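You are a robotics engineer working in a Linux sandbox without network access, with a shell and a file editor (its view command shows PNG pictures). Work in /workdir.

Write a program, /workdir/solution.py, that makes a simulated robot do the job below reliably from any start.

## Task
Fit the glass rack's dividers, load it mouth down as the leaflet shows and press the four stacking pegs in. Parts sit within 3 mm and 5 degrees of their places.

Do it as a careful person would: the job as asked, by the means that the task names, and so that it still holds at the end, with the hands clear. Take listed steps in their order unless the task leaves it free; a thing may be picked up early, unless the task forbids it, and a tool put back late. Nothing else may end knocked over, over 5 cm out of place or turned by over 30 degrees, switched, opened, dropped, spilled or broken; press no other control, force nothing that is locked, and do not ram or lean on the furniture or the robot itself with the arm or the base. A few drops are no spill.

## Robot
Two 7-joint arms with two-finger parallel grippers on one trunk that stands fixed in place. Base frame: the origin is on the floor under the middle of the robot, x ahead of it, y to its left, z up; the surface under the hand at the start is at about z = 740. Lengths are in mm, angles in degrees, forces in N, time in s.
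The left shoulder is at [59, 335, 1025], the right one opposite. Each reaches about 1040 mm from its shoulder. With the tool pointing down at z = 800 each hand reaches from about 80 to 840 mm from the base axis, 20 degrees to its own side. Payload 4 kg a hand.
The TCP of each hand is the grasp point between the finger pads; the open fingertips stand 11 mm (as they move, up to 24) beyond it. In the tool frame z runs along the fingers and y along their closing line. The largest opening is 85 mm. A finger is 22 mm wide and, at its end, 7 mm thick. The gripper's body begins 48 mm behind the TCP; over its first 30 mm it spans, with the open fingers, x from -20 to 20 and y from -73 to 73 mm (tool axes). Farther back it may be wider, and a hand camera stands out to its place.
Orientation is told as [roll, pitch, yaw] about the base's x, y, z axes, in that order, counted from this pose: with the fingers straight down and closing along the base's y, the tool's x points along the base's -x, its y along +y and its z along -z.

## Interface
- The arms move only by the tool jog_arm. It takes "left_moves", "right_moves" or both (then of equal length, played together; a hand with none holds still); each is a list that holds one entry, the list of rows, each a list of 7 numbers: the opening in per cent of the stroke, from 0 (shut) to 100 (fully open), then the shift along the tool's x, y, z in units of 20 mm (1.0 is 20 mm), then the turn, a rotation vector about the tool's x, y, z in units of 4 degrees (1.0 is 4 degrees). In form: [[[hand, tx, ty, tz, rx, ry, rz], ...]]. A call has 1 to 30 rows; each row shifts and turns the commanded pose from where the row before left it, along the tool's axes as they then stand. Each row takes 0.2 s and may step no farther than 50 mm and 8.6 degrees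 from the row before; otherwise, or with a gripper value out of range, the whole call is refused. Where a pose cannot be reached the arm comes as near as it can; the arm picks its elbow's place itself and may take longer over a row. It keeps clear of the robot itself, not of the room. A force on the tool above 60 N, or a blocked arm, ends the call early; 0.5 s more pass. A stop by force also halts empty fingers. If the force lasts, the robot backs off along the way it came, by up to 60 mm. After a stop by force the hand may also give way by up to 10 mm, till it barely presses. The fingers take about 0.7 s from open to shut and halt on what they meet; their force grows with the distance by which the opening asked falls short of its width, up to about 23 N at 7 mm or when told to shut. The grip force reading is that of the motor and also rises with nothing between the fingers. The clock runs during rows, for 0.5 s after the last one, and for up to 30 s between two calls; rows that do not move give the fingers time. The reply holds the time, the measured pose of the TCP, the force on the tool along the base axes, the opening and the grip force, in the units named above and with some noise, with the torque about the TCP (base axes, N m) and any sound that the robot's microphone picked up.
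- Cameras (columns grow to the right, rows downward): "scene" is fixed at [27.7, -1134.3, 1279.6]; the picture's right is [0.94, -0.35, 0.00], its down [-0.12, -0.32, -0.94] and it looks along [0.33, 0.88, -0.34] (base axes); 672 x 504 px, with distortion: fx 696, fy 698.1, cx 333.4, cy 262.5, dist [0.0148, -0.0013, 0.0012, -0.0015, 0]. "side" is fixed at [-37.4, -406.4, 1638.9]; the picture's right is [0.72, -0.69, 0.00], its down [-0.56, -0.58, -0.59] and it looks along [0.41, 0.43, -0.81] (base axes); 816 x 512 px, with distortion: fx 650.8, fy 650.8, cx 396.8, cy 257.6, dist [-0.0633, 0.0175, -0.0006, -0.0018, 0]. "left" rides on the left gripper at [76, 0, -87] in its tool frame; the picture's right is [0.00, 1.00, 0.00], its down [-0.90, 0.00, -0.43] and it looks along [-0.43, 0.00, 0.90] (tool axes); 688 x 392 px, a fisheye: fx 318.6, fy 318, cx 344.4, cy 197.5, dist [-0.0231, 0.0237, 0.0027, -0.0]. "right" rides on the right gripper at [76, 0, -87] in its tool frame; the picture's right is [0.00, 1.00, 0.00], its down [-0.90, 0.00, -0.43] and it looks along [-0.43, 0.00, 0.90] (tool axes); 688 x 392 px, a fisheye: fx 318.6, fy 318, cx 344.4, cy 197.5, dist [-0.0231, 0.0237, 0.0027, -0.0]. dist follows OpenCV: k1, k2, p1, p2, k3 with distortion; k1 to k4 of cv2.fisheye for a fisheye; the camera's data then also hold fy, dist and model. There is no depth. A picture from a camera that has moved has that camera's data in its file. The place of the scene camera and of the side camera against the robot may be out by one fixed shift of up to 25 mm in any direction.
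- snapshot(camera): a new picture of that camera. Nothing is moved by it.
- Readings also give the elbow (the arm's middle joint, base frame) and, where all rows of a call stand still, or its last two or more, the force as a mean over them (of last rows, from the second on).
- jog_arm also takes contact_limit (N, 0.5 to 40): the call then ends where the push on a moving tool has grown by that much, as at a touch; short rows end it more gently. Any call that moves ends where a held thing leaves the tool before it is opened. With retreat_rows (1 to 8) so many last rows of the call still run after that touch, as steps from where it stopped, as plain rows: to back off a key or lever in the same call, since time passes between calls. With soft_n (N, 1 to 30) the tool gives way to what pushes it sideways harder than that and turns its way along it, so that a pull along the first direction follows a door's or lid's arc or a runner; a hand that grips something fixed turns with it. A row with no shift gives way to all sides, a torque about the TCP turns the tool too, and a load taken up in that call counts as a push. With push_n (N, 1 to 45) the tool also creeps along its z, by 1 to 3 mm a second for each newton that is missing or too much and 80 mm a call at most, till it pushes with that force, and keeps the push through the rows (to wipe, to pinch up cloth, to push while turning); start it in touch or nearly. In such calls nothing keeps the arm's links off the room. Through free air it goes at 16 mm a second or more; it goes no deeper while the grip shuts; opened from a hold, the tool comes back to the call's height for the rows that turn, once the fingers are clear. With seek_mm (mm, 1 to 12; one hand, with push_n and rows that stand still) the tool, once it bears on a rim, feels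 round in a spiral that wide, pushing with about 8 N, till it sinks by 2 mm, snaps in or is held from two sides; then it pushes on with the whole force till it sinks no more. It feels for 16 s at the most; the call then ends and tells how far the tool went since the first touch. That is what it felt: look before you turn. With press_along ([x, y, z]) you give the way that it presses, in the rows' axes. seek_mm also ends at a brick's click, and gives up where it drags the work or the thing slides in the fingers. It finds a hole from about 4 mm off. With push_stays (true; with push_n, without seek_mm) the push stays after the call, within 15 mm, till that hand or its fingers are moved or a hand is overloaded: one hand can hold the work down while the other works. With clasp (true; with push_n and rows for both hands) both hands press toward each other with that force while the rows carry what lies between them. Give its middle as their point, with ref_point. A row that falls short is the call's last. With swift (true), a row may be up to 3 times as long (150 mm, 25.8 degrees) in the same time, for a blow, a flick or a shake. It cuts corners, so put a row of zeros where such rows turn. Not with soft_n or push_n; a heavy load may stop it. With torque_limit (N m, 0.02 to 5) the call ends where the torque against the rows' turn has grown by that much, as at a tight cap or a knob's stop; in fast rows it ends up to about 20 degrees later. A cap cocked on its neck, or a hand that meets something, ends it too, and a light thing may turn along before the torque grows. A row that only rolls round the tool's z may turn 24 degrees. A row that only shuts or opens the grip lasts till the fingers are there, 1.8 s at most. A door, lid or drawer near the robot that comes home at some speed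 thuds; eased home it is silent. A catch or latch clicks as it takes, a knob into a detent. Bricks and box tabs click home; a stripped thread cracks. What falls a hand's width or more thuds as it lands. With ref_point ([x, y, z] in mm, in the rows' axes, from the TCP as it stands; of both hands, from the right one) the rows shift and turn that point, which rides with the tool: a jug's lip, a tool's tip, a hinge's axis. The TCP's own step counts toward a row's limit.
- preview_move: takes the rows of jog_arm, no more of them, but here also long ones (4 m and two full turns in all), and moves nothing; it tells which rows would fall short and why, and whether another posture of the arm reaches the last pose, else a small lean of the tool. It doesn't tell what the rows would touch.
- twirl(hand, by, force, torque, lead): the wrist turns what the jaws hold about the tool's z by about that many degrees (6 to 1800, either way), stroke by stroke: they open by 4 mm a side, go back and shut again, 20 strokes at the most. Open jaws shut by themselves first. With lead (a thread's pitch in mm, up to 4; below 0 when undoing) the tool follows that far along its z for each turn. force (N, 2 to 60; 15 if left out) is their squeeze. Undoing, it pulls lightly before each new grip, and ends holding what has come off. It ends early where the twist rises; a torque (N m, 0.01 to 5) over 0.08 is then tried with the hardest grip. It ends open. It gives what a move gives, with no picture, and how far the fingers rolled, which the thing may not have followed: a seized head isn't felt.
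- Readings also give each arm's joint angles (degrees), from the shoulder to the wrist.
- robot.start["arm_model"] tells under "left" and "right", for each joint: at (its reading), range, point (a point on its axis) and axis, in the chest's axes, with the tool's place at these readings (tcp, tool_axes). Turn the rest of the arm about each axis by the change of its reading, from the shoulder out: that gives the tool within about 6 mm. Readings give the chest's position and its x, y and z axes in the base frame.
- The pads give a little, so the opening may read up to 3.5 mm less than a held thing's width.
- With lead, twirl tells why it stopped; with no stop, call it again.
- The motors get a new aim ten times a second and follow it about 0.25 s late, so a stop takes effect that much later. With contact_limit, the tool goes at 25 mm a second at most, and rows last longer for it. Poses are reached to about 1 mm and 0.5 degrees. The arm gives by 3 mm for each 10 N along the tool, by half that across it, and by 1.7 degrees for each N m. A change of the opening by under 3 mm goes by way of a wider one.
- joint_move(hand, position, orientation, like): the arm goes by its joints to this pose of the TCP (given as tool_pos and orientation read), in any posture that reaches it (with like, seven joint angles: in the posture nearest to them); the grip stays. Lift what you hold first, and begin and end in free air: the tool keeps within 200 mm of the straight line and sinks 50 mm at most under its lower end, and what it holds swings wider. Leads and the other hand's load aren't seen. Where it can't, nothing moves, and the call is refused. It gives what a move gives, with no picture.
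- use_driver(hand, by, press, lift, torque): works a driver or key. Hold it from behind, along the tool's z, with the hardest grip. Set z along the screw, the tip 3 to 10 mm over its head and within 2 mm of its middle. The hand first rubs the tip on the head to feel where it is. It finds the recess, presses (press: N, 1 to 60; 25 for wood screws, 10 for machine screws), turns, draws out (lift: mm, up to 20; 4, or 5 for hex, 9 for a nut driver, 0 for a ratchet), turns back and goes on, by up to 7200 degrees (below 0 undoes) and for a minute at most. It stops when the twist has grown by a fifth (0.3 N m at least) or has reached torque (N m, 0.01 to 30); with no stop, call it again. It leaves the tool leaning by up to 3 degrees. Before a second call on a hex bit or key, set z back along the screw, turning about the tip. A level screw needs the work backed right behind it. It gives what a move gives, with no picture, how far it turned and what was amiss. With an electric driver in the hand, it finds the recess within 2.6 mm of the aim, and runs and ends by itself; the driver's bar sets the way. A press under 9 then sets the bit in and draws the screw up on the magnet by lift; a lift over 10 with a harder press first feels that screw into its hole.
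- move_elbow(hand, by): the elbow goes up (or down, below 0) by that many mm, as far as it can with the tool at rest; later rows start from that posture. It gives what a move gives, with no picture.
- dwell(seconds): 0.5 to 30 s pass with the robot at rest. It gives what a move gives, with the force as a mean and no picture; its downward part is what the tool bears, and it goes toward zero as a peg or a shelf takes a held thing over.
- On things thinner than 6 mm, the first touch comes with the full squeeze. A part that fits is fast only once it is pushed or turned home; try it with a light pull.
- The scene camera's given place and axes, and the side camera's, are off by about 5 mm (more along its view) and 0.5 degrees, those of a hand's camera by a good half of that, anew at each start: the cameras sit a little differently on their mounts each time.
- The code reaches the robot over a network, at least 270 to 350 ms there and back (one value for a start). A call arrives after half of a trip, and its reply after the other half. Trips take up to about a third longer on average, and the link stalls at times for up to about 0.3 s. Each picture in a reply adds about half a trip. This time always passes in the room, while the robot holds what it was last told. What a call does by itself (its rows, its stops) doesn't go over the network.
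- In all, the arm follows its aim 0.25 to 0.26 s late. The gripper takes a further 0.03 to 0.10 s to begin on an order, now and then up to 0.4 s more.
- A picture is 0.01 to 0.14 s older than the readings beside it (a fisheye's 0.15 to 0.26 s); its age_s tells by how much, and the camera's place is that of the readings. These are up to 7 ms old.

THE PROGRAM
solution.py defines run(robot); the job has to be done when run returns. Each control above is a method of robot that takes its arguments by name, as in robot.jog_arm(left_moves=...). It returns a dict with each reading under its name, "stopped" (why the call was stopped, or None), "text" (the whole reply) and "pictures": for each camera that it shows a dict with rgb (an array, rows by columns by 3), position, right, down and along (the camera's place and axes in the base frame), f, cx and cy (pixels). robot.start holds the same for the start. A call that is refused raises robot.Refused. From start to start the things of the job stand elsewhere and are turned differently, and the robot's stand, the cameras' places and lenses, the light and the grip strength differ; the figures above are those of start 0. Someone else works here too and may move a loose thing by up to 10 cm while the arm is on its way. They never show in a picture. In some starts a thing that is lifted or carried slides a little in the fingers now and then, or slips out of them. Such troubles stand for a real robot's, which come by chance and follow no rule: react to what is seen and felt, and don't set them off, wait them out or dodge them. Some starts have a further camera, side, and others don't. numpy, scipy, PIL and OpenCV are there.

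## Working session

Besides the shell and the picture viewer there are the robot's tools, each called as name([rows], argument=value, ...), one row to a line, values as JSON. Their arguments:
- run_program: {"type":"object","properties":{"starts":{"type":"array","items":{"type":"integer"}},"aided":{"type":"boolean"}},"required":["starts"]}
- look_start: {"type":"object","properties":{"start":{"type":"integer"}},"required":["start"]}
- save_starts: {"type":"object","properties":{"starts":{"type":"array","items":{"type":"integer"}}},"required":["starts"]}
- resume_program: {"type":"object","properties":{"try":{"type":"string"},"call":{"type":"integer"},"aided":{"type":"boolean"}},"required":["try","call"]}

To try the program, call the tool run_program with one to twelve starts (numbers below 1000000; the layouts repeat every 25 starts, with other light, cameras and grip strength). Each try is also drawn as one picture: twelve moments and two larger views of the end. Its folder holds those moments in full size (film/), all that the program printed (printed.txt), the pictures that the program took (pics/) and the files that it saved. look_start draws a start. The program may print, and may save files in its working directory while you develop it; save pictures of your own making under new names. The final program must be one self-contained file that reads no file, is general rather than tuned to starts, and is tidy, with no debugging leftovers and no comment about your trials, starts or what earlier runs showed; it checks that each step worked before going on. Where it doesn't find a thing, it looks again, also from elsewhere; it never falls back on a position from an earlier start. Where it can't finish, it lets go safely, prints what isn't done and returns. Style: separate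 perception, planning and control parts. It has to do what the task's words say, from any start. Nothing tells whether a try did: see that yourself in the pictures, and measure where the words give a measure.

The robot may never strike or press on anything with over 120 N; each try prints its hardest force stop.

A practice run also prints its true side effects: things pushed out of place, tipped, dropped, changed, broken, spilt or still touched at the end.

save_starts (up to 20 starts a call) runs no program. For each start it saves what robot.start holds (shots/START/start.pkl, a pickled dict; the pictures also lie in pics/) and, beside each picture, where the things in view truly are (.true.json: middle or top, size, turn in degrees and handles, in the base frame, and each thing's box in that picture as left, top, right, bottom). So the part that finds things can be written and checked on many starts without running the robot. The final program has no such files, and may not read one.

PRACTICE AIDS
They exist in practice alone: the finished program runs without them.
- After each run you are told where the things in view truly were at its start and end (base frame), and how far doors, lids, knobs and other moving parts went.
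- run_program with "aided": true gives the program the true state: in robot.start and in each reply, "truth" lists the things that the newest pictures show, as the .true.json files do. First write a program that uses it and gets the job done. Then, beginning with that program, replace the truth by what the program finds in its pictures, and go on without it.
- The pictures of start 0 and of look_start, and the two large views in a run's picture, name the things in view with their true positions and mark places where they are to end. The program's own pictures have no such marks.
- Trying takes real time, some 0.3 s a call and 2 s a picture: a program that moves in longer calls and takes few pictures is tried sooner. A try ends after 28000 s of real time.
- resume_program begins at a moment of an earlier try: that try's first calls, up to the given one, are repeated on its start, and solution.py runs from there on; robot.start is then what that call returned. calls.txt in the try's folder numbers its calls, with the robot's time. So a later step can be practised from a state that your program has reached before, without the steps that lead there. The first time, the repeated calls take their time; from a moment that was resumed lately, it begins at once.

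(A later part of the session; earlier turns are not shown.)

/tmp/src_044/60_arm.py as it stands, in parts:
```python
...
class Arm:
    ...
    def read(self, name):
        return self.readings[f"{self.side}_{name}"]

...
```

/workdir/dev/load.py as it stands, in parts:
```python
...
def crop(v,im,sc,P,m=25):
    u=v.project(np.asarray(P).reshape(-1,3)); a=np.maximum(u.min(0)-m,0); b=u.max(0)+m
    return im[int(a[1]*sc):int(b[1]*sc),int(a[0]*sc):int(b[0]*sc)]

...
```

```bash
cd /workdir; cmp solution.py /tmp/clean_044.py && echo same; wc -l solution.py; ls runs | grep ^044; ls runs/044_start375 runs/044_start375/film
```

```text
same
2713 solution.py
044_start333
044_start334
044_start336
044_start337
044_start338
044_start339
044_start340
044_start341
044_start342
044_start368
044_start375
044_start385
runs/044_start375:
calls.txt
film
film.png
pics
printed.txt
solution.py

runs/044_start375/film:
00_0s.png
01_36s.png
02_68s.png
03_118s.png
04_168s.png
05_212s.png
06_296s.png
07_369s.png
08_513s.png
09_714s.png
10_792s.png
11_902s.png
```

View /workdir/runs/044_start375/film.png

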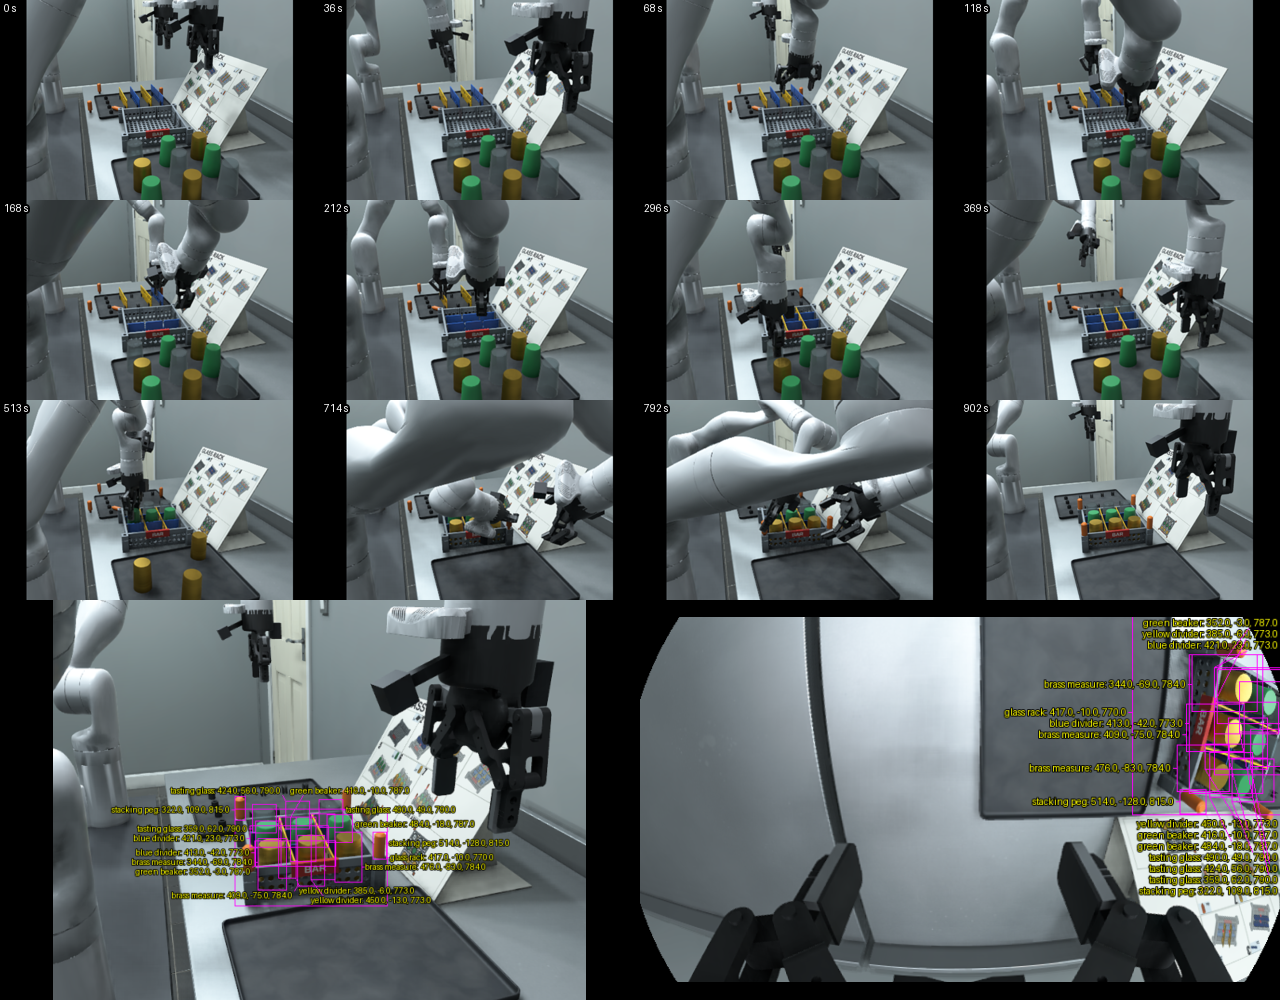

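```bash
cd /workdir; python3 -c "
from PIL import Image
import glob
for d in sorted(glob.glob('runs/044_start*')):
    im=Image.open(d+'/film.png'); f=sorted(glob.glob(d+'/film/*'))[-1]
    print(d, im.size, f, Image.open(f).size, repr(open(d+'/printed.txt').read()[:200]))
"
```

```text
runs/044_start333 (1280, 1000) runs/044_start333/film/11_894s.png (640, 400) ''
runs/044_start334 (1280, 1000) runs/044_start334/film/11_891s.png (640, 400) ''
runs/044_start336 (1280, 1000) runs/044_start336/film/11_871s.png (640, 400) ''
runs/044_start337 (1280, 1000) runs/044_start337/film/11_766s.png (640, 400) ''
runs/044_start338 (1280, 1000) runs/044_start338/film/11_811s.png (640, 400) ''
runs/044_start339 (1280, 1000) runs/044_start339/film/11_864s.png (640, 400) ''
runs/044_start340 (1280, 1000) runs/044_start340/film/11_1080s.png (640, 400) ''
runs/044_start341 (1280, 1000) runs/044_start341/film/11_842s.png (640, 400) ''
runs/044_start342 (1280, 1000) runs/044_start342/film/11_920s.png (640, 400) ''
runs/044_start368 (1280, 1000) runs/044_start368/film/11_1074s.png (640, 400) ''
runs/044_start375 (1280, 1000) runs/044_start375/film/11_902s.png (640, 400) ''
runs/044_start385 (1280, 1000) runs/044_start385/film/11_994s.png (640, 400) ''
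```

```bash
cd /workdir; mkdir -p /tmp/m; python3 - <<'E'
from PIL import Image, ImageDraw
import glob
ds=sorted(glob.glob('runs/044_start*'))
for k in range(2):
    M=Image.new('RGB',(1920,1200))
    for i,d in enumerate(ds[6*k:6*k+6]):
        f=sorted(glob.glob(d+'/film/*'))[-1]
        im=Image.open(f).convert('RGB').crop((140,60,500,398)).resize((640,600),Image.LANCZOS)
        ImageDraw.Draw(im).text((5,5),d[-3:],fill=(255,255,0))
        M.paste(im,(640*(i%3),600*(i//3)))
    M.save(f'/tmp/m/end{k}.png')
E
ls runs/044_start375/pics | tail -12; tail -8 runs/044_start375/calls.txt
```

```text
565_left.json
565_left.png
566_right.json
566_right.png
574_left.json
574_left.png
575_right.json
575_right.png
581_left.json
581_left.png
586_right.json
586_right.png
529 887.3 s snapshot
530 887.9 s preview_move
531 891.5 s jog_arm
532 891.9 s preview_move
533 895.6 s jog_arm
534 895.9 s snapshot
535 898.1 s preview_move
536 901.8 s jog_arm
```

View /tmp/m/end0.png

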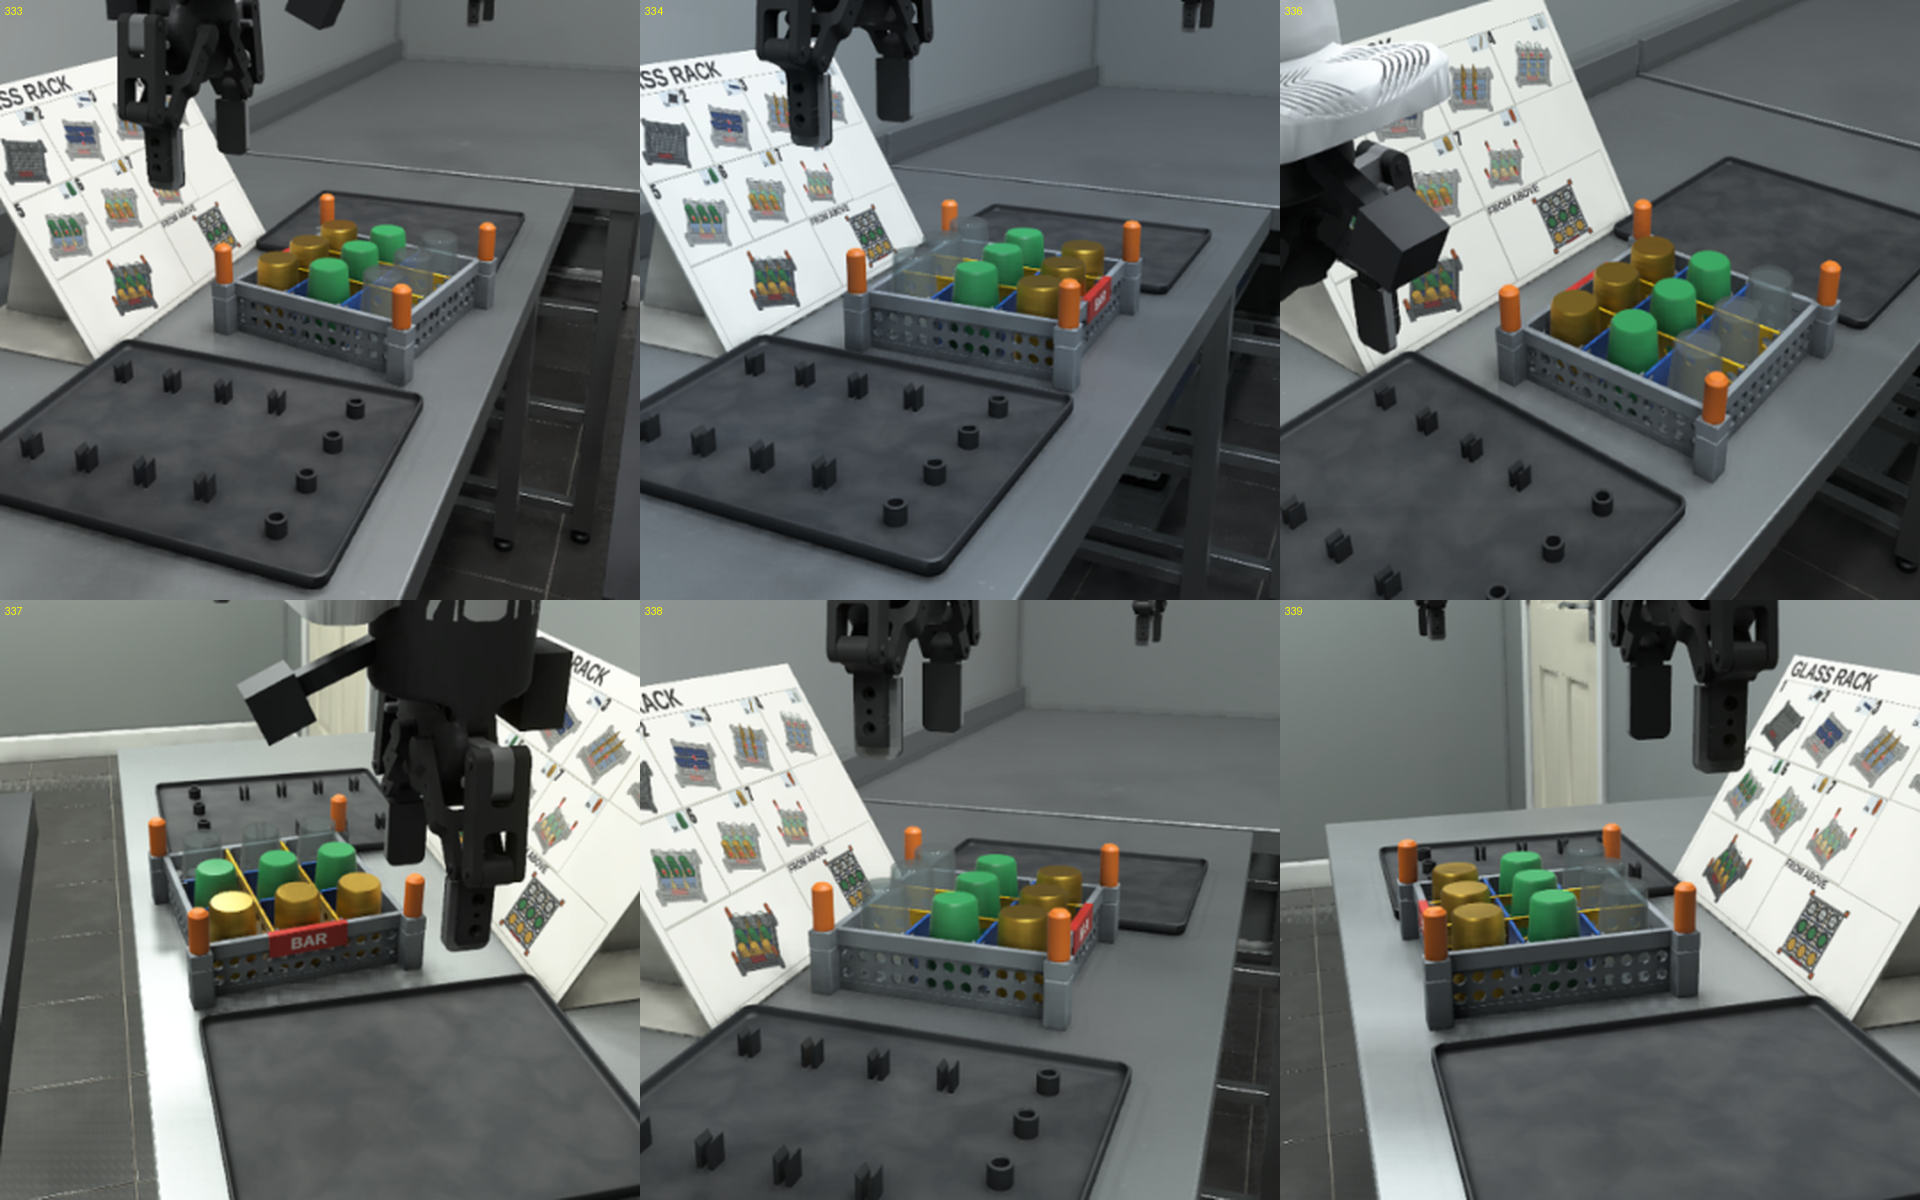

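View /tmp/m/end1.png

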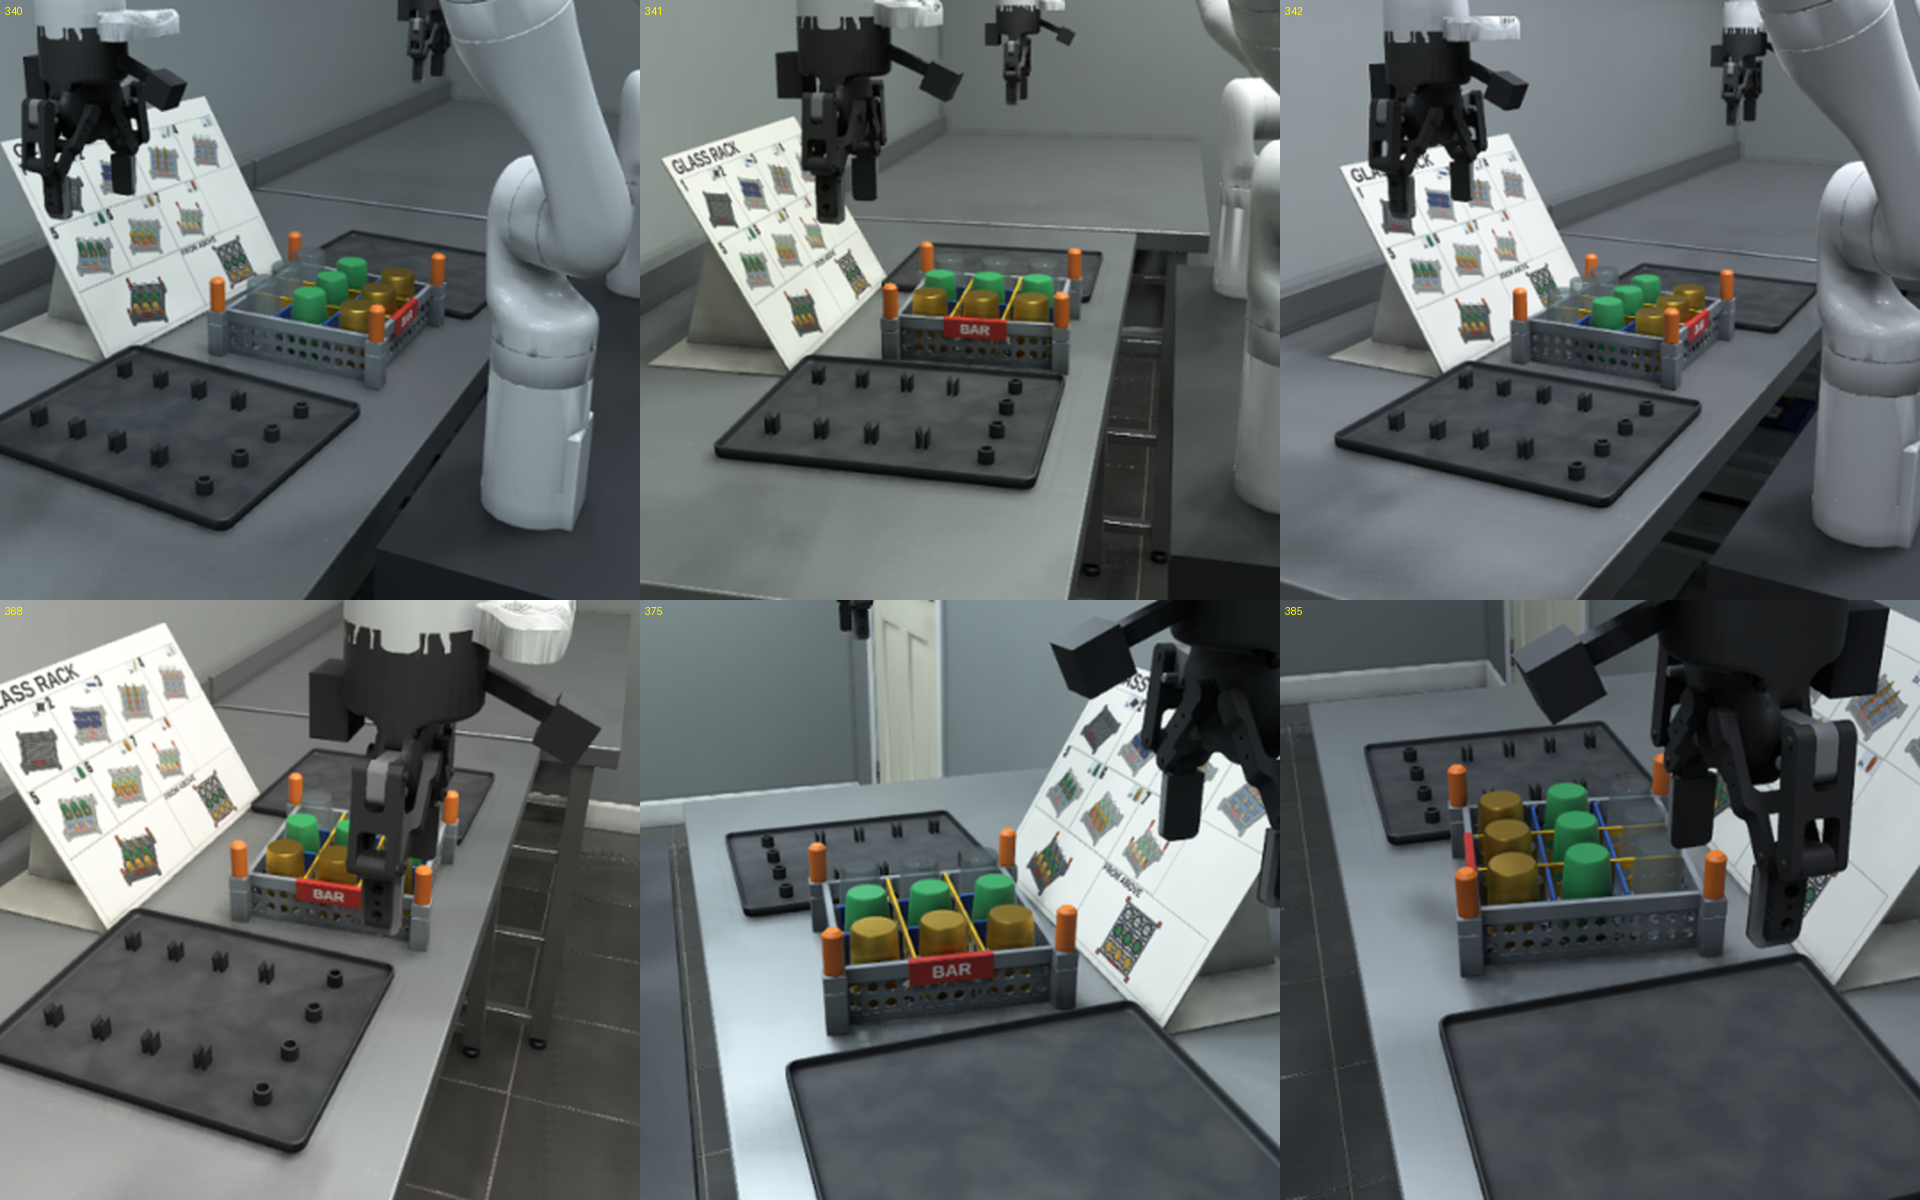

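run_program(starts=[344,345,346,347,348,349,351,352,353,354,355,357])

```text
start 344: the program ran to its end; ended at 886 s after 535 calls; force stops 0; side effects: none; picture: runs/045_start344/film.png
truly, at the start (base frame, mm): 
truly, at the end (base frame, mm): glass rack middle [406.0, -64.0, 770.0], turned -90.0 degrees; blue divider middle [374.0, -65.0, 773.0], turned -89.0 degrees; yellow divider middle [407.0, -32.0, 773.0], turned -180.0 degrees; blue divider middle [440.0, -64.0, 773.0], turned -89.0 degrees; yellow divider middle [407.0, -98.0, 773.0], turned -179.0 degrees; brass measure middle [340.0, 1.0, 784.0], turned 61.0 degrees; brass measure middle [342.0, -131.0, 784.0], turned 105.0 degrees; brass measure middle [340.0, -65.0, 784.0], turned 60.0 degrees; green beaker middle [407.0, -65.0, 787.0], turned 90.0 degrees; green beaker middle [406.0, 0.0, 787.0], turned 90.0 degrees; green beaker middle [407.0, -131.0, 787.0], turned 91.0 degrees; tasting glass middle [472.0, 2.0, 790.0], turned 46.0 degrees; tasting glass middle [472.0, -63.0, 790.0], turned 91.0 degrees; tasting glass middle [473.0, -131.0, 790.0], turned 121.0 degrees; stacking peg middle [515.0, -172.0, 815.0], turned -49.0 degrees; stacking peg middle [299.0, -173.0, 815.0], turned 158.0 degrees

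start 345: the program ran to its end; ended at 1042 s after 652 calls; force stops 0; side effects: none; picture: runs/045_start345/film.png
truly, at the start (base frame, mm): glass rack middle [407.0, -5.0, 770.0], turned 167.0 degrees; blue divider middle [579.0, 289.0, 771.0], turned -89.0 degrees; yellow divider middle [524.0, 288.0, 771.0], turned -89.0 degrees; blue divider middle [468.0, 287.0, 771.0], turned -89.0 degrees; yellow divider middle [413.0, 287.0, 771.0], turned -89.0 degrees; brass measure middle [559.0, -219.0, 782.0], turned 91.0 degrees; brass measure middle [461.0, -386.0, 782.0], turned 91.0 degrees; brass measure middle [360.0, -304.0, 782.0], turned 91.0 degrees; green beaker middle [560.0, -302.0, 785.0], turned 91.0 degrees; green beaker middle [459.0, -220.0, 785.0], turned 91.0 degrees; green beaker middle [361.0, -387.0, 785.0], turned 91.0 degrees; tasting glass middle [359.0, -221.0, 788.0], turned 91.0 degrees; tasting glass middle [460.0, -303.0, 788.0], turned 91.0 degrees; tasting glass middle [561.0, -385.0, 788.0], turned 91.0 degrees; stacking peg middle [497.0, 252.0, 771.0], turned -2.0 degrees; stacking peg middle [513.0, 170.0, 771.0], turned 89.0 degrees
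truly, at the end (base frame, mm): glass rack middle [406.0, -6.0, 770.0], turned 167.0 degrees; blue divider middle [414.0, 26.0, 773.0], turned -13.0 degrees; yellow divider middle [375.0, 0.0, 773.0], turned -103.0 degrees; blue divider middle [399.0, -39.0, 773.0], turned -13.0 degrees; yellow divider middle [439.0, -14.0, 773.0], turned -103.0 degrees; brass measure middle [486.0, 43.0, 784.0], turned 62.0 degrees; brass measure middle [422.0, 58.0, 784.0], turned 93.0 degrees; brass measure middle [357.0, 72.0, 784.0], turned 92.0 degrees; green beaker middle [406.0, -7.0, 787.0], turned 78.0 degrees; green beaker middle [471.0, -21.0, 787.0], turned 93.0 degrees; green beaker middle [342.0, 8.0, 787.0], turned 93.0 degrees; tasting glass middle [326.0, -56.0, 790.0], turned -1.0 degrees; tasting glass middle [392.0, -70.0, 790.0], turned 93.0 degrees; tasting glass middle [456.0, -86.0, 790.0], turned 93.0 degrees; stacking peg middle [536.0, 75.0, 815.0], turned 0.0 degrees; stacking peg middle [277.0, -88.0, 815.0], turned 91.0 degrees

start 346: the program ran to its end; ended at 905 s after 519 calls; force stops 0; side effects: none; picture: runs/045_start346/film.png
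truly, at the start (base frame, mm): 
truly, at the end (base frame, mm): glass rack middle [453.0, 39.0, 770.0], turned -92.0 degrees; blue divider middle [421.0, 40.0, 773.0], turned -92.0 degrees; yellow divider middle [456.0, 72.0, 773.0], turned -2.0 degrees; blue divider middle [487.0, 37.0, 773.0], turned -92.0 degrees; yellow divider middle [452.0, 5.0, 773.0], turned -2.0 degrees; brass measure middle [390.0, 107.0, 784.0], turned 86.0 degrees; brass measure middle [384.0, -24.0, 784.0], turned 86.0 degrees; brass measure middle [388.0, 41.0, 784.0], turned 86.0 degrees; green beaker middle [454.0, 39.0, 787.0], turned 90.0 degrees; green beaker middle [456.0, 105.0, 787.0], turned 91.0 degrees; green beaker middle [452.0, -27.0, 787.0], turned 86.0 degrees; tasting glass middle [522.0, 102.0, 790.0], turned 86.0 degrees; tasting glass middle [519.0, 35.0, 790.0], turned 27.0 degrees; tasting glass middle [517.0, -30.0, 790.0], turned 86.0 degrees; stacking peg middle [566.0, 142.0, 815.0], turned 155.0 degrees; stacking peg middle [558.0, -73.0, 815.0], turned 54.0 degrees

start 347: the program ran to its end; ended at 985 s after 559 calls; force stops 0; side effects: none; picture: runs/045_start347/film.png
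truly, at the start (base frame, mm): glass rack middle [419.0, -2.0, 770.0], turned 82.0 degrees; blue divider middle [578.0, 297.0, 771.0], turned -90.0 degrees; yellow divider middle [523.0, 297.0, 771.0], turned -90.0 degrees; blue divider middle [468.0, 297.0, 771.0], turned -90.0 degrees; yellow divider middle [413.0, 296.0, 771.0], turned -90.0 degrees; brass measure middle [557.0, -210.0, 782.0], turned 90.0 degrees; brass measure middle [458.0, -376.0, 782.0], turned 90.0 degrees; brass measure middle [357.0, -294.0, 782.0], turned 90.0 degrees; green beaker middle [557.0, -293.0, 785.0], turned 90.0 degrees; green beaker middle [457.0, -210.0, 785.0], turned 90.0 degrees; green beaker middle [358.0, -377.0, 785.0], turned 90.0 degrees; tasting glass middle [357.0, -211.0, 788.0], turned 90.0 degrees; tasting glass middle [457.0, -293.0, 788.0], turned 90.0 degrees; tasting glass middle [558.0, -376.0, 788.0], turned 90.0 degrees; stacking peg middle [297.0, 225.0, 771.0], turned -39.0 degrees; stacking peg middle [651.0, 254.0, 767.0], turned -14.0 degrees
truly, at the end (base frame, mm): glass rack middle [417.0, -4.0, 770.0], turned 82.0 degrees; blue divider middle [385.0, 1.0, 773.0], turned -98.0 degrees; yellow divider middle [423.0, 28.0, 773.0], turned -8.0 degrees; blue divider middle [451.0, -8.0, 773.0], turned -98.0 degrees; yellow divider middle [414.0, -37.0, 773.0], turned -8.0 degrees; brass measure middle [492.0, 51.0, 784.0], turned 83.0 degrees; brass measure middle [474.0, -79.0, 784.0], turned 83.0 degrees; brass measure middle [483.0, -14.0, 784.0], turned 113.0 degrees; green beaker middle [417.0, -6.0, 787.0], turned 98.0 degrees; green beaker middle [427.0, 61.0, 787.0], turned 84.0 degrees; green beaker middle [408.0, -71.0, 787.0],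 turned 98.0 degrees; tasting glass middle [361.0, 70.0, 790.0], turned 97.0 degrees; tasting glass middle [352.0, 5.0, 790.0], turned 98.0 degrees; tasting glass middle [344.0, -61.0, 790.0], turned 83.0 degrees; stacking peg middle [510.0, -125.0, 814.0], turned -31.0 degrees; stacking peg middle [296.0, -96.0, 815.0], turned -6.0 degrees

start 348: the program ran to its end; ended at 842 s after 513 calls; force stops 0; side effects: none; picture: runs/045_start348/film.png
truly, at the start (base frame, mm): 
truly, at the end (base frame, mm): glass rack middle [577.0, -114.0, 770.0], turned -88.0 degrees; blue divider middle [610.0, -114.0, 773.0], turned -88.0 degrees; yellow divider middle [577.0, -82.0, 773.0], turned -178.0 degrees; blue divider middle [544.0, -115.0, 773.0], turned -88.0 degrees; yellow divider middle [578.0, -147.0, 773.0], turned -179.0 degrees; brass measure middle [509.0, -51.0, 784.0], turned 76.0 degrees; brass measure middle [513.0, -183.0, 784.0], turned 92.0 degrees; brass measure middle [510.0, -117.0, 784.0], turned 92.0 degrees; green beaker middle [578.0, -115.0, 787.0], turned 77.0 degrees; green beaker middle [575.0, -49.0, 787.0], turned 92.0 degrees; green beaker middle [579.0, -181.0, 787.0], turned 91.0 degrees; tasting glass middle [642.0, -47.0, 790.0], turned 91.0 degrees; tasting glass middle [642.0, -113.0, 790.0], turned 76.0 degrees; tasting glass middle [644.0, -179.0, 790.0], turned 92.0 degrees; stacking peg middle [682.0, -4.0, 815.0], turned 28.0 degrees; stacking peg middle [471.0, -225.0, 815.0], turned 43.0 degrees

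start 349: the program ran to its end; ended at 828 s after 511 calls; force stops 0; side effects: none; picture: runs/045_start349/film.png
truly, at the start (base frame, mm): glass rack middle [539.0, -109.0, 770.0], turned 90.0 degrees; blue divider middle [689.0, 202.0, 771.0], turned -91.0 degrees; yellow divider middle [634.0, 203.0, 771.0], turned -91.0 degrees; blue divider middle [579.0, 204.0, 771.0], turned -91.0 degrees; yellow divider middle [524.0, 204.0, 771.0], turned -91.0 degrees; brass measure middle [658.0, -304.0, 782.0], turned 89.0 degrees; brass measure middle [556.0, -469.0, 782.0], turned 89.0 degrees; brass measure middle [457.0, -385.0, 782.0], turned 89.0 degrees; green beaker middle [657.0, -387.0, 785.0], turned 89.0 degrees; green beaker middle [558.0, -303.0, 785.0], turned 89.0 degrees; green beaker middle [456.0, -468.0, 785.0], turned 89.0 degrees; tasting glass middle [458.0, -302.0, 788.0], turned 89.0 degrees; tasting glass middle [557.0, -386.0, 788.0], turned 89.0 degrees; tasting glass middle [656.0, -470.0, 788.0], turned 89.0 degrees; stacking peg middle [406.0, 80.0, 771.0], turned -96.0 degrees; stacking peg middle [391.0, -79.0, 767.0], turned 113.0 degrees
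truly, at the end (base frame, mm): glass rack middle [539.0, -112.0, 770.0], turned 91.0 degrees; blue divider middle [572.0, -111.0, 773.0], turned -90.0 degrees; yellow divider middle [539.0, -79.0, 773.0], turned -179.0 degrees; blue divider middle [506.0, -112.0, 773.0], turned -89.0 degrees; yellow divider middle [540.0, -145.0, 773.0], turned -179.0 degrees; brass measure middle [604.0, -46.0, 784.0], turned 90.0 degrees; brass measure middle [605.0, -112.0, 784.0], turned 90.0 degrees; brass measure middle [606.0, -178.0, 784.0], turned 90.0 degrees; green beaker middle [539.0, -112.0, 787.0], turned 90.0 degrees; green beaker middle [538.0, -46.0, 787.0], turned 60.0 degrees; green beaker middle [540.0, -178.0, 787.0], turned 120.0 degrees; tasting glass middle [472.0, -47.0, 790.0], turned 45.0 degrees; tasting glass middle [472.0, -113.0, 790.0], turned 90.0 degrees; tasting glass middle [473.0, -178.0, 790.0], turned 120.0 degrees; stacking peg middle [646.0, -3.0, 815.0], turned -95.0 degrees; stacking peg middle [432.0, -221.0, 815.0], turned 114.0 degrees

start 351: the program ran to its end; ended at 872 s after 511 calls; force stops 0; side effects: none; picture: runs/045_start351/film.png
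truly, at the start (base frame, mm): glass rack middle [560.0, 0.0, 770.0], turned -90.0 degrees; blue divider middle [681.0, 310.0, 771.0], turned -91.0 degrees; yellow divider middle [626.0, 311.0, 771.0], turned -91.0 degrees; blue divider middle [571.0, 312.0, 771.0], turned -91.0 degrees; yellow divider middle [516.0, 313.0, 771.0], turned -91.0 degrees; brass measure middle [647.0, -197.0, 782.0], turned 89.0 degrees; brass measure middle [545.0, -361.0, 782.0], turned 89.0 degrees; brass measure middle [446.0, -276.0, 782.0], turned 89.0 degrees; green beaker middle [646.0, -280.0, 785.0], turned 89.0 degrees; green beaker middle [547.0, -195.0, 785.0], turned 89.0 degrees; green beaker middle [445.0, -359.0, 785.0], turned 89.0 degrees; tasting glass middle [447.0, -193.0, 788.0], turned 89.0 degrees; tasting glass middle [546.0, -278.0, 788.0], turned 89.0 degrees; tasting glass middle [645.0, -363.0, 788.0], turned 89.0 degrees; stacking peg middle [796.0, 342.0, 767.0], turned 168.0 degrees; stacking peg middle [510.0, 476.0, 767.0], turned -174.0 degrees
truly, at the end (base frame, mm): glass rack middle [558.0, -2.0, 770.0], turned -90.0 degrees; blue divider middle [525.0, -2.0, 773.0], turned -90.0 degrees; yellow divider middle [558.0, 31.0, 773.0], turned -180.0 degrees; blue divider middle [591.0, -2.0, 773.0], turned -90.0 degrees; yellow divider middle [559.0, -34.0, 773.0], turned 0.0 degrees; brass measure middle [492.0, 63.0, 784.0], turned 60.0 degrees; brass measure middle [493.0, -69.0, 784.0], turned 119.0 degrees; brass measure middle [492.0, -2.0, 784.0], turned 90.0 degrees; green beaker middle [558.0, -3.0, 787.0], turned 89.0 degrees; green beaker middle [558.0, 65.0, 787.0], turned 89.0 degrees; green beaker middle [559.0, -68.0, 787.0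], turned 90.0 degrees; tasting glass middle [625.0, -1.0, 790.0], turned 89.0 degrees; tasting glass middle [624.0, -67.0, 790.0], turned 74.0 degrees; tasting glass middle [624.0, 65.0, 790.0], turned 89.0 degrees; stacking peg middle [667.0, -109.0, 814.0], turned 123.0 degrees; stacking peg middle [666.0, 107.0, 815.0], turned -173.0 degrees

start 352: the program ran to its end; ended at 871 s after 514 calls; force stops 0; side effects: none; picture: runs/045_start352/film.png
truly, at the start (base frame, mm): 
truly, at the end (base frame, mm): glass rack middle [515.0, 23.0, 770.0], turned -89.0 degrees; blue divider middle [482.0, 22.0, 773.0], turned -89.0 degrees; yellow divider middle [515.0, 56.0, 773.0], turned -179.0 degrees; blue divider middle [548.0, 23.0, 773.0], turned -89.0 degrees; yellow divider middle [516.0, -10.0, 773.0], turned 1.0 degrees; brass measure middle [447.0, 87.0, 784.0], turned 90.0 degrees; brass measure middle [449.0, 22.0, 784.0], turned 90.0 degrees; brass measure middle [450.0, -43.0, 784.0], turned 91.0 degrees; green beaker middle [515.0, 23.0, 787.0], turned 91.0 degrees; green beaker middle [514.0, 88.0, 787.0], turned 91.0 degrees; green beaker middle [516.0, -42.0, 787.0], turned 91.0 degrees; tasting glass middle [581.0, 24.0, 790.0], turned 90.0 degrees; tasting glass middle [580.0, 90.0, 790.0], turned 90.0 degrees; tasting glass middle [582.0, -42.0, 790.0], turned 61.0 degrees; stacking peg middle [621.0, 133.0, 815.0], turned -153.0 degrees; stacking peg middle [408.0, -87.0, 815.0], turned -32.0 degrees

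start 353: the program ran to its end; ended at 847 s after 508 calls; force stops 0; side effects: none; picture: runs/045_start353/film.png
truly, at the start (base frame, mm): 
truly, at the end (base frame, mm): glass rack middle [460.0, 55.0, 770.0], turned -91.0 degrees; blue divider middle [427.0, 55.0, 773.0], turned -91.0 degrees; yellow divider middle [461.0, 88.0, 773.0], turned 179.0 degrees; blue divider middle [493.0, 54.0, 773.0], turned -91.0 degrees; yellow divider middle [459.0, 21.0, 773.0], turned 179.0 degrees; brass measure middle [394.0, 120.0, 784.0], turned 87.0 degrees; brass measure middle [393.0, -10.0, 784.0], turned 87.0 degrees; brass measure middle [394.0, 54.0, 784.0], turned 87.0 degrees; green beaker middle [459.0, -11.0, 787.0], turned 88.0 degrees; green beaker middle [459.0, 120.0, 787.0], turned 88.0 degrees; green beaker middle [459.0, 53.0, 787.0], turned 117.0 degrees; tasting glass middle [526.0, 120.0, 790.0], turned 27.0 degrees; tasting glass middle [525.0, 54.0, 790.0], turned 42.0 degrees; tasting glass middle [526.0, -11.0, 790.0], turned 42.0 degrees; stacking peg middle [569.0, 161.0, 815.0], turned 5.0 degrees; stacking peg middle [350.0, -52.0, 815.0], turned 176.0 degrees

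start 354: the program ran to its end; ended at 953 s after 562 calls; force stops 0; side effects: none; picture: runs/045_start354/film.png
truly, at the start (base frame, mm): glass rack middle [567.0, -98.0, 770.0], turned -80.0 degrees; blue divider middle [680.0, 195.0, 771.0], turned -90.0 degrees; yellow divider middle [625.0, 195.0, 771.0], turned -90.0 degrees; blue divider middle [570.0, 195.0, 771.0], turned -90.0 degrees; yellow divider middle [515.0, 195.0, 771.0], turned -90.0 degrees; brass measure middle [655.0, -312.0, 782.0], turned 90.0 degrees; brass measure middle [555.0, -478.0, 782.0], turned 90.0 degrees; brass measure middle [455.0, -395.0, 782.0], turned 90.0 degrees; green beaker middle [655.0, -395.0, 785.0], turned 90.0 degrees; green beaker middle [555.0, -312.0, 785.0], turned 90.0 degrees; green beaker middle [455.0, -478.0, 785.0], turned 90.0 degrees; tasting glass middle [455.0, -312.0, 788.0], turned 90.0 degrees; tasting glass middle [555.0, -395.0, 788.0], turned 90.0 degrees; tasting glass middle [655.0, -478.0, 788.0], turned 90.0 degrees; stacking peg middle [762.0, 201.0, 749.0], turned 83.0 degrees; stacking peg middle [388.0, 18.0, 767.0], turned 75.0 degrees
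truly, at the end (base frame, mm): glass rack middle [567.0, -100.0, 770.0], turned -80.0 degrees; blue divider middle [600.0, -94.0, 773.0], turned -80.0 degrees; yellow divider middle [562.0, -68.0, 773.0], turned -170.0 degrees; blue divider middle [535.0, -106.0, 773.0], turned -80.0 degrees; yellow divider middle [573.0, -132.0, 773.0], turned -170.0 degrees; brass measure middle [490.0, -46.0, 784.0], turned 102.0 degrees; brass measure middle [514.0, -176.0, 784.0], turned 115.0 degrees; brass measure middle [502.0, -112.0, 784.0], turned 85.0 degrees; green beaker middle [568.0, -100.0, 787.0], turned 85.0 degrees; green beaker middle [555.0, -35.0, 787.0], turned 85.0 degrees; green beaker middle [578.0, -165.0, 787.0], turned 100.0 degrees; tasting glass middle [621.0, -23.0, 790.0], turned 55.0 degrees; tasting glass middle [632.0, -88.0, 790.0], turned 85.0 degrees; tasting glass middle [643.0, -153.0, 790.0], turned 85.0 degrees; stacking peg middle [479.0, -225.0, 815.0], turned 82.0 degrees; stacking peg middle [655.0, 25.0, 815.0], turned 69.0 degrees

start 355: the program ran to its end; ended at 1026 s after 616 calls; force stops 0; side effects: none; picture: runs/045_start355/film.png
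truly, at the start (base frame, mm): 
truly, at the end (base frame, mm): glass rack middle [565.0, -54.0, 770.0], turned -90.0 degrees; blue divider middle [533.0, -54.0, 773.0], turned -90.0 degrees; yellow divider middle [566.0, -22.0, 773.0], turned 0.0 degrees; blue divider middle [599.0, -54.0, 773.0], turned -90.0 degrees; yellow divider middle [566.0, -88.0, 773.0], turned -180.0 degrees; brass measure middle [499.0, 10.0, 784.0], turned 89.0 degrees; brass measure middle [499.0, -120.0, 784.0], turned 89.0 degrees; brass measure middle [499.0, -55.0, 784.0], turned 88.0 degrees; green beaker middle [566.0, -55.0, 787.0], turned 89.0 degrees; green beaker middle [565.0, 12.0, 787.0], turned 89.0 degrees; green beaker middle [566.0, -121.0, 787.0], turned 72.0 degrees; tasting glass middle [631.0, -55.0, 790.0], turned 89.0 degrees; tasting glass middle [631.0, 12.0, 790.0], turned 74.0 degrees; tasting glass middle [632.0, -121.0, 790.0], turned 89.0 degrees; stacking peg middle [673.0, 54.0, 814.0], turned 83.0 degrees; stacking peg middle [674.0, -162.0, 814.0], turned 118.0 degrees

start 357: the program ran to its end; ended at 975 s after 572 calls; force stops 0; side effects: none; picture: runs/045_start357/film.png
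truly, at the start (base frame, mm): 
truly, at the end (base frame, mm): glass rack middle [428.0, -31.0, 770.0], turned -80.0 degrees; blue divider middle [396.0, -37.0, 773.0], turned 100.0 degrees; yellow divider middle [423.0, 1.0, 773.0], turned -170.0 degrees; blue divider middle [461.0, -26.0, 773.0], turned -80.0 degrees; yellow divider middle [434.0, -64.0, 773.0], turned -170.0 degrees; brass measure middle [352.0, 22.0, 784.0], turned 85.0 degrees; brass measure middle [374.0, -108.0, 784.0], turned 85.0 degrees; brass measure middle [362.0, -42.0, 784.0], turned 85.0 degrees; green beaker middle [429.0, -31.0, 787.0], turned 85.0 degrees; green beaker middle [417.0, 34.0, 787.0], turned 115.0 degrees; green beaker middle [439.0, -97.0, 787.0], turned 85.0 degrees; tasting glass middle [481.0, 45.0, 790.0], turned 24.0 degrees; tasting glass middle [493.0, -20.0, 790.0], turned 85.0 degrees; tasting glass middle [503.0, -86.0, 790.0], turned 85.0 degrees; stacking peg middle [304.0, 57.0, 815.0], turned -52.0 degrees; stacking peg middle [553.0, -119.0, 815.0], turned -106.0 degrees
```

```bash
cd /workdir; cmp solution.py /tmp/clean_044.py && echo same; for d in runs/045_start*; do cmp -s $d/solution.py solution.py && echo -n "$d same; "; echo "printed: [$(cat $d/printed.txt | head -5)]"; done
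python3 - <<'E'
import numpy as np
T={
344:((406,-64,-90),[(374,-65),(407,-32),(440,-64),(407,-98)],[(340,1),(342,-131),(340,-65),(407,-65),(406,0),(407,-131),(472,2),(472,-63),(473,-131)],[(515,-172),(299,-173)]),
345:((406,-6,167),[(414,26),(375,0),(399,-39),(439,-14)],[(486,43),(422,58),(357,72),(406,-7),(471,-21),(342,8),(326,-56),(392,-70),(456,-86)],[(536,75),(277,-88)]),
346:((453,39,-92),[(421,40),(456,72),(487,37),(452,5)],[(390,107),(384,-24),(388,41),(454,39),(456,105),(452,-27),(522,102),(519,35),(517,-30)],[(566,142),(558,-73)]),
347:((417,-4,82),[(385,1),(423,28),(451,-8),(414,-37)],[(492,51),(474,-79),(483,-14),(417,-6),(427,61),(408,-71),(361,70),(352,5),(344,-61)],[(510,-125),(296,-96)]),
348:((577,-114,-88),[(610,-114),(577,-82),(544,-115),(578,-147)],[(509,-51),(513,-183),(510,-117),(578,-115),(575,-49),(579,-181),(642,-47),(642,-113),(644,-179)],[(682,-4),(471,-225)]),
349:((539,-112,91),[(572,-111),(539,-79),(506,-112),(540,-145)],[(604,-46),(605,-112),(606,-178),(539,-112),(538,-46),(540,-178),(472,-47),(472,-113),(473,-178)],[(646,-3),(432,-221)]),
351:((558,-2,-90),[(525,-2),(558,31),(591,-2),(559,-34)],[(492,63),(493,-69),(492,-2),(558,-3),(558,65),(559,-68),(625,-1),(624,-67),(624,65)],[(667,-109),(666,107)]),
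352:((515,23,-89),[(482,22),(515,56),(548,23),(516,-10)],[(447,87),(449,22),(450,-43),(515,23),(514,88),(516,-42),(581,24),(580,90),(582,-42)],[(621,133),(408,-87)]),
353:((460,55,-91),[(427,55),(461,88),(493,54),(459,21)],[(394,120),(393,-10),(394,54),(459,-11),(459,120),(459,53),(526,120),(525,54),(526,-11)],[(569,161),(350,-52)]),
354:((567,-100,-80),[(600,-94),(562,-68),(535,-106),(573,-132)],[(490,-46),(514,-176),(502,-112),(568,-100),(555,-35),(578,-165),(621,-23),(632,-88),(643,-153)],[(479,-225),(655,25)]),
355:((565,-54,-90),[(533,-54),(566,-22),(599,-54),(566,-88)],[(499,10),(499,-120),(499,-55),(566,-55),(565,12),(566,-121),(631,-55),(631,12),(632,-121)],[(673,54),(674,-162)]),
357:((428,-31,-80),[(396,-37),(423,1),(461,-26),(434,-64)],[(352,22),(374,-108),(362,-42),(429,-31),(417,34),(439,-97),(481,45),(493,-20),(503,-86)],[(304,57),(553,-119)]),
}
for s,((x,y,a),D,G,P) in T.items():
    c,sn=np.cos(np.radians(a)),np.sin(np.radians(a)); R=np.array([[c,sn],[-sn,c]])
    loc=lambda L:(np.array(L,float)-[x,y])@R.T
    g=loc(G); eg=np.linalg.norm(g-66*np.round(g/66),axis=1)
    d=loc(D); ed=np.linalg.norm(d-33*np.round(d/33),axis=1)
    p=loc(P); ep=np.linalg.norm(p-108*np.sign(p),axis=1)
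    print(s,'glass max %.1f divider max %.1f peg max %.1f'%(eg.max(),ed.max(),ep.max()),'rows',np.round(g[:,1]/66).astype(int).tolist(),'cells',len({tuple(v) for v in np.round(g/66).astype(int)}))
from PIL import Image, ImageDraw
import glob
ds=sorted(glob.glob('runs/045_start*'))
for k in range(2):
    M=Image.new('RGB',(1920,1200))
    for i,d in enumerate(ds[6*k:6*k+6]):
        f=sorted(glob.glob(d+'/film/*'))[-1]
        im=Image.open(f).convert('RGB').crop((140,60,500,398)).resize((640,600),Image.LANCZOS)
        ImageDraw.Draw(im).text((5,5),d[-3:],fill=(255,255,0))
        M.paste(im,(640*(i%3),600*(i//3)))
    M.save(f'/tmp/m/endb{k}.png')
E
```

```text
same
runs/045_start344 same; printed: []
runs/045_start345 same; printed: []
runs/045_start346 same; printed: []
runs/045_start347 same; printed: []
runs/045_start348 same; printed: []
runs/045_start349 same; printed: []
runs/045_start351 same; printed: []
runs/045_start352 same; printed: []
runs/045_start353 same; printed: []
runs/045_start354 same; printed: []
runs/045_start355 same; printed: []
runs/045_start357 same; printed: []
344 glass max 2.2 divider max 1.4 peg max 1.4 rows [-1, -1, -1, 0, 0, 0, 1, 1, 1] cells 9
345 glass max 1.2 divider max 1.8 peg max 1.2 rows [-1, -1, -1, 0, 0, 0, 1, 1, 1] cells 9
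346 glass max 1.7 divider max 1.8 peg max 1.7 rows [-1, -1, -1, 0, 0, 0, 1, 1, 1] cells 9
347 glass max 2.0 divider max 1.6 peg max 1.5 rows [-1, -1, -1, 0, 0, 0, 1, 1, 1] cells 9
348 glass max 1.8 divider max 1.5 peg max 2.0 rows [-1, -1, -1, 0, 0, 0, 1, 1, 1] cells 9
349 glass max 1.6 divider max 0.6 peg max 1.3 rows [-1, -1, -1, 0, 0, 0, 1, 1, 1] cells 9
351 glass max 1.4 divider max 1.4 peg max 1.4 rows [-1, -1, -1, 0, 0, 0, 1, 1, 1] cells 9
352 glass max 1.2 divider max 0.6 peg max 0.9 rows [-1, -1, -1, 0, 0, 0, 1, 1, 1] cells 9
353 glass max 2.4 divider max 1.1 peg max 0.9 rows [-1, -1, -1, 0, 0, 0, 1, 1, 1] cells 9
354 glass max 1.0 divider max 0.9 peg max 0.4 rows [-1, -1, -1, 0, 0, 0, 1, 1, 1] cells 9
355 glass max 2.0 divider max 1.4 peg max 1.0 rows [-1, -1, -1, 0, 0, 0, 1, 1, 1] cells 9
357 glass max 2.1 divider max 0.9 peg max 1.2 rows [-1, -1, -1, 0, 0, 0, 1, 1, 1] cells 9
```

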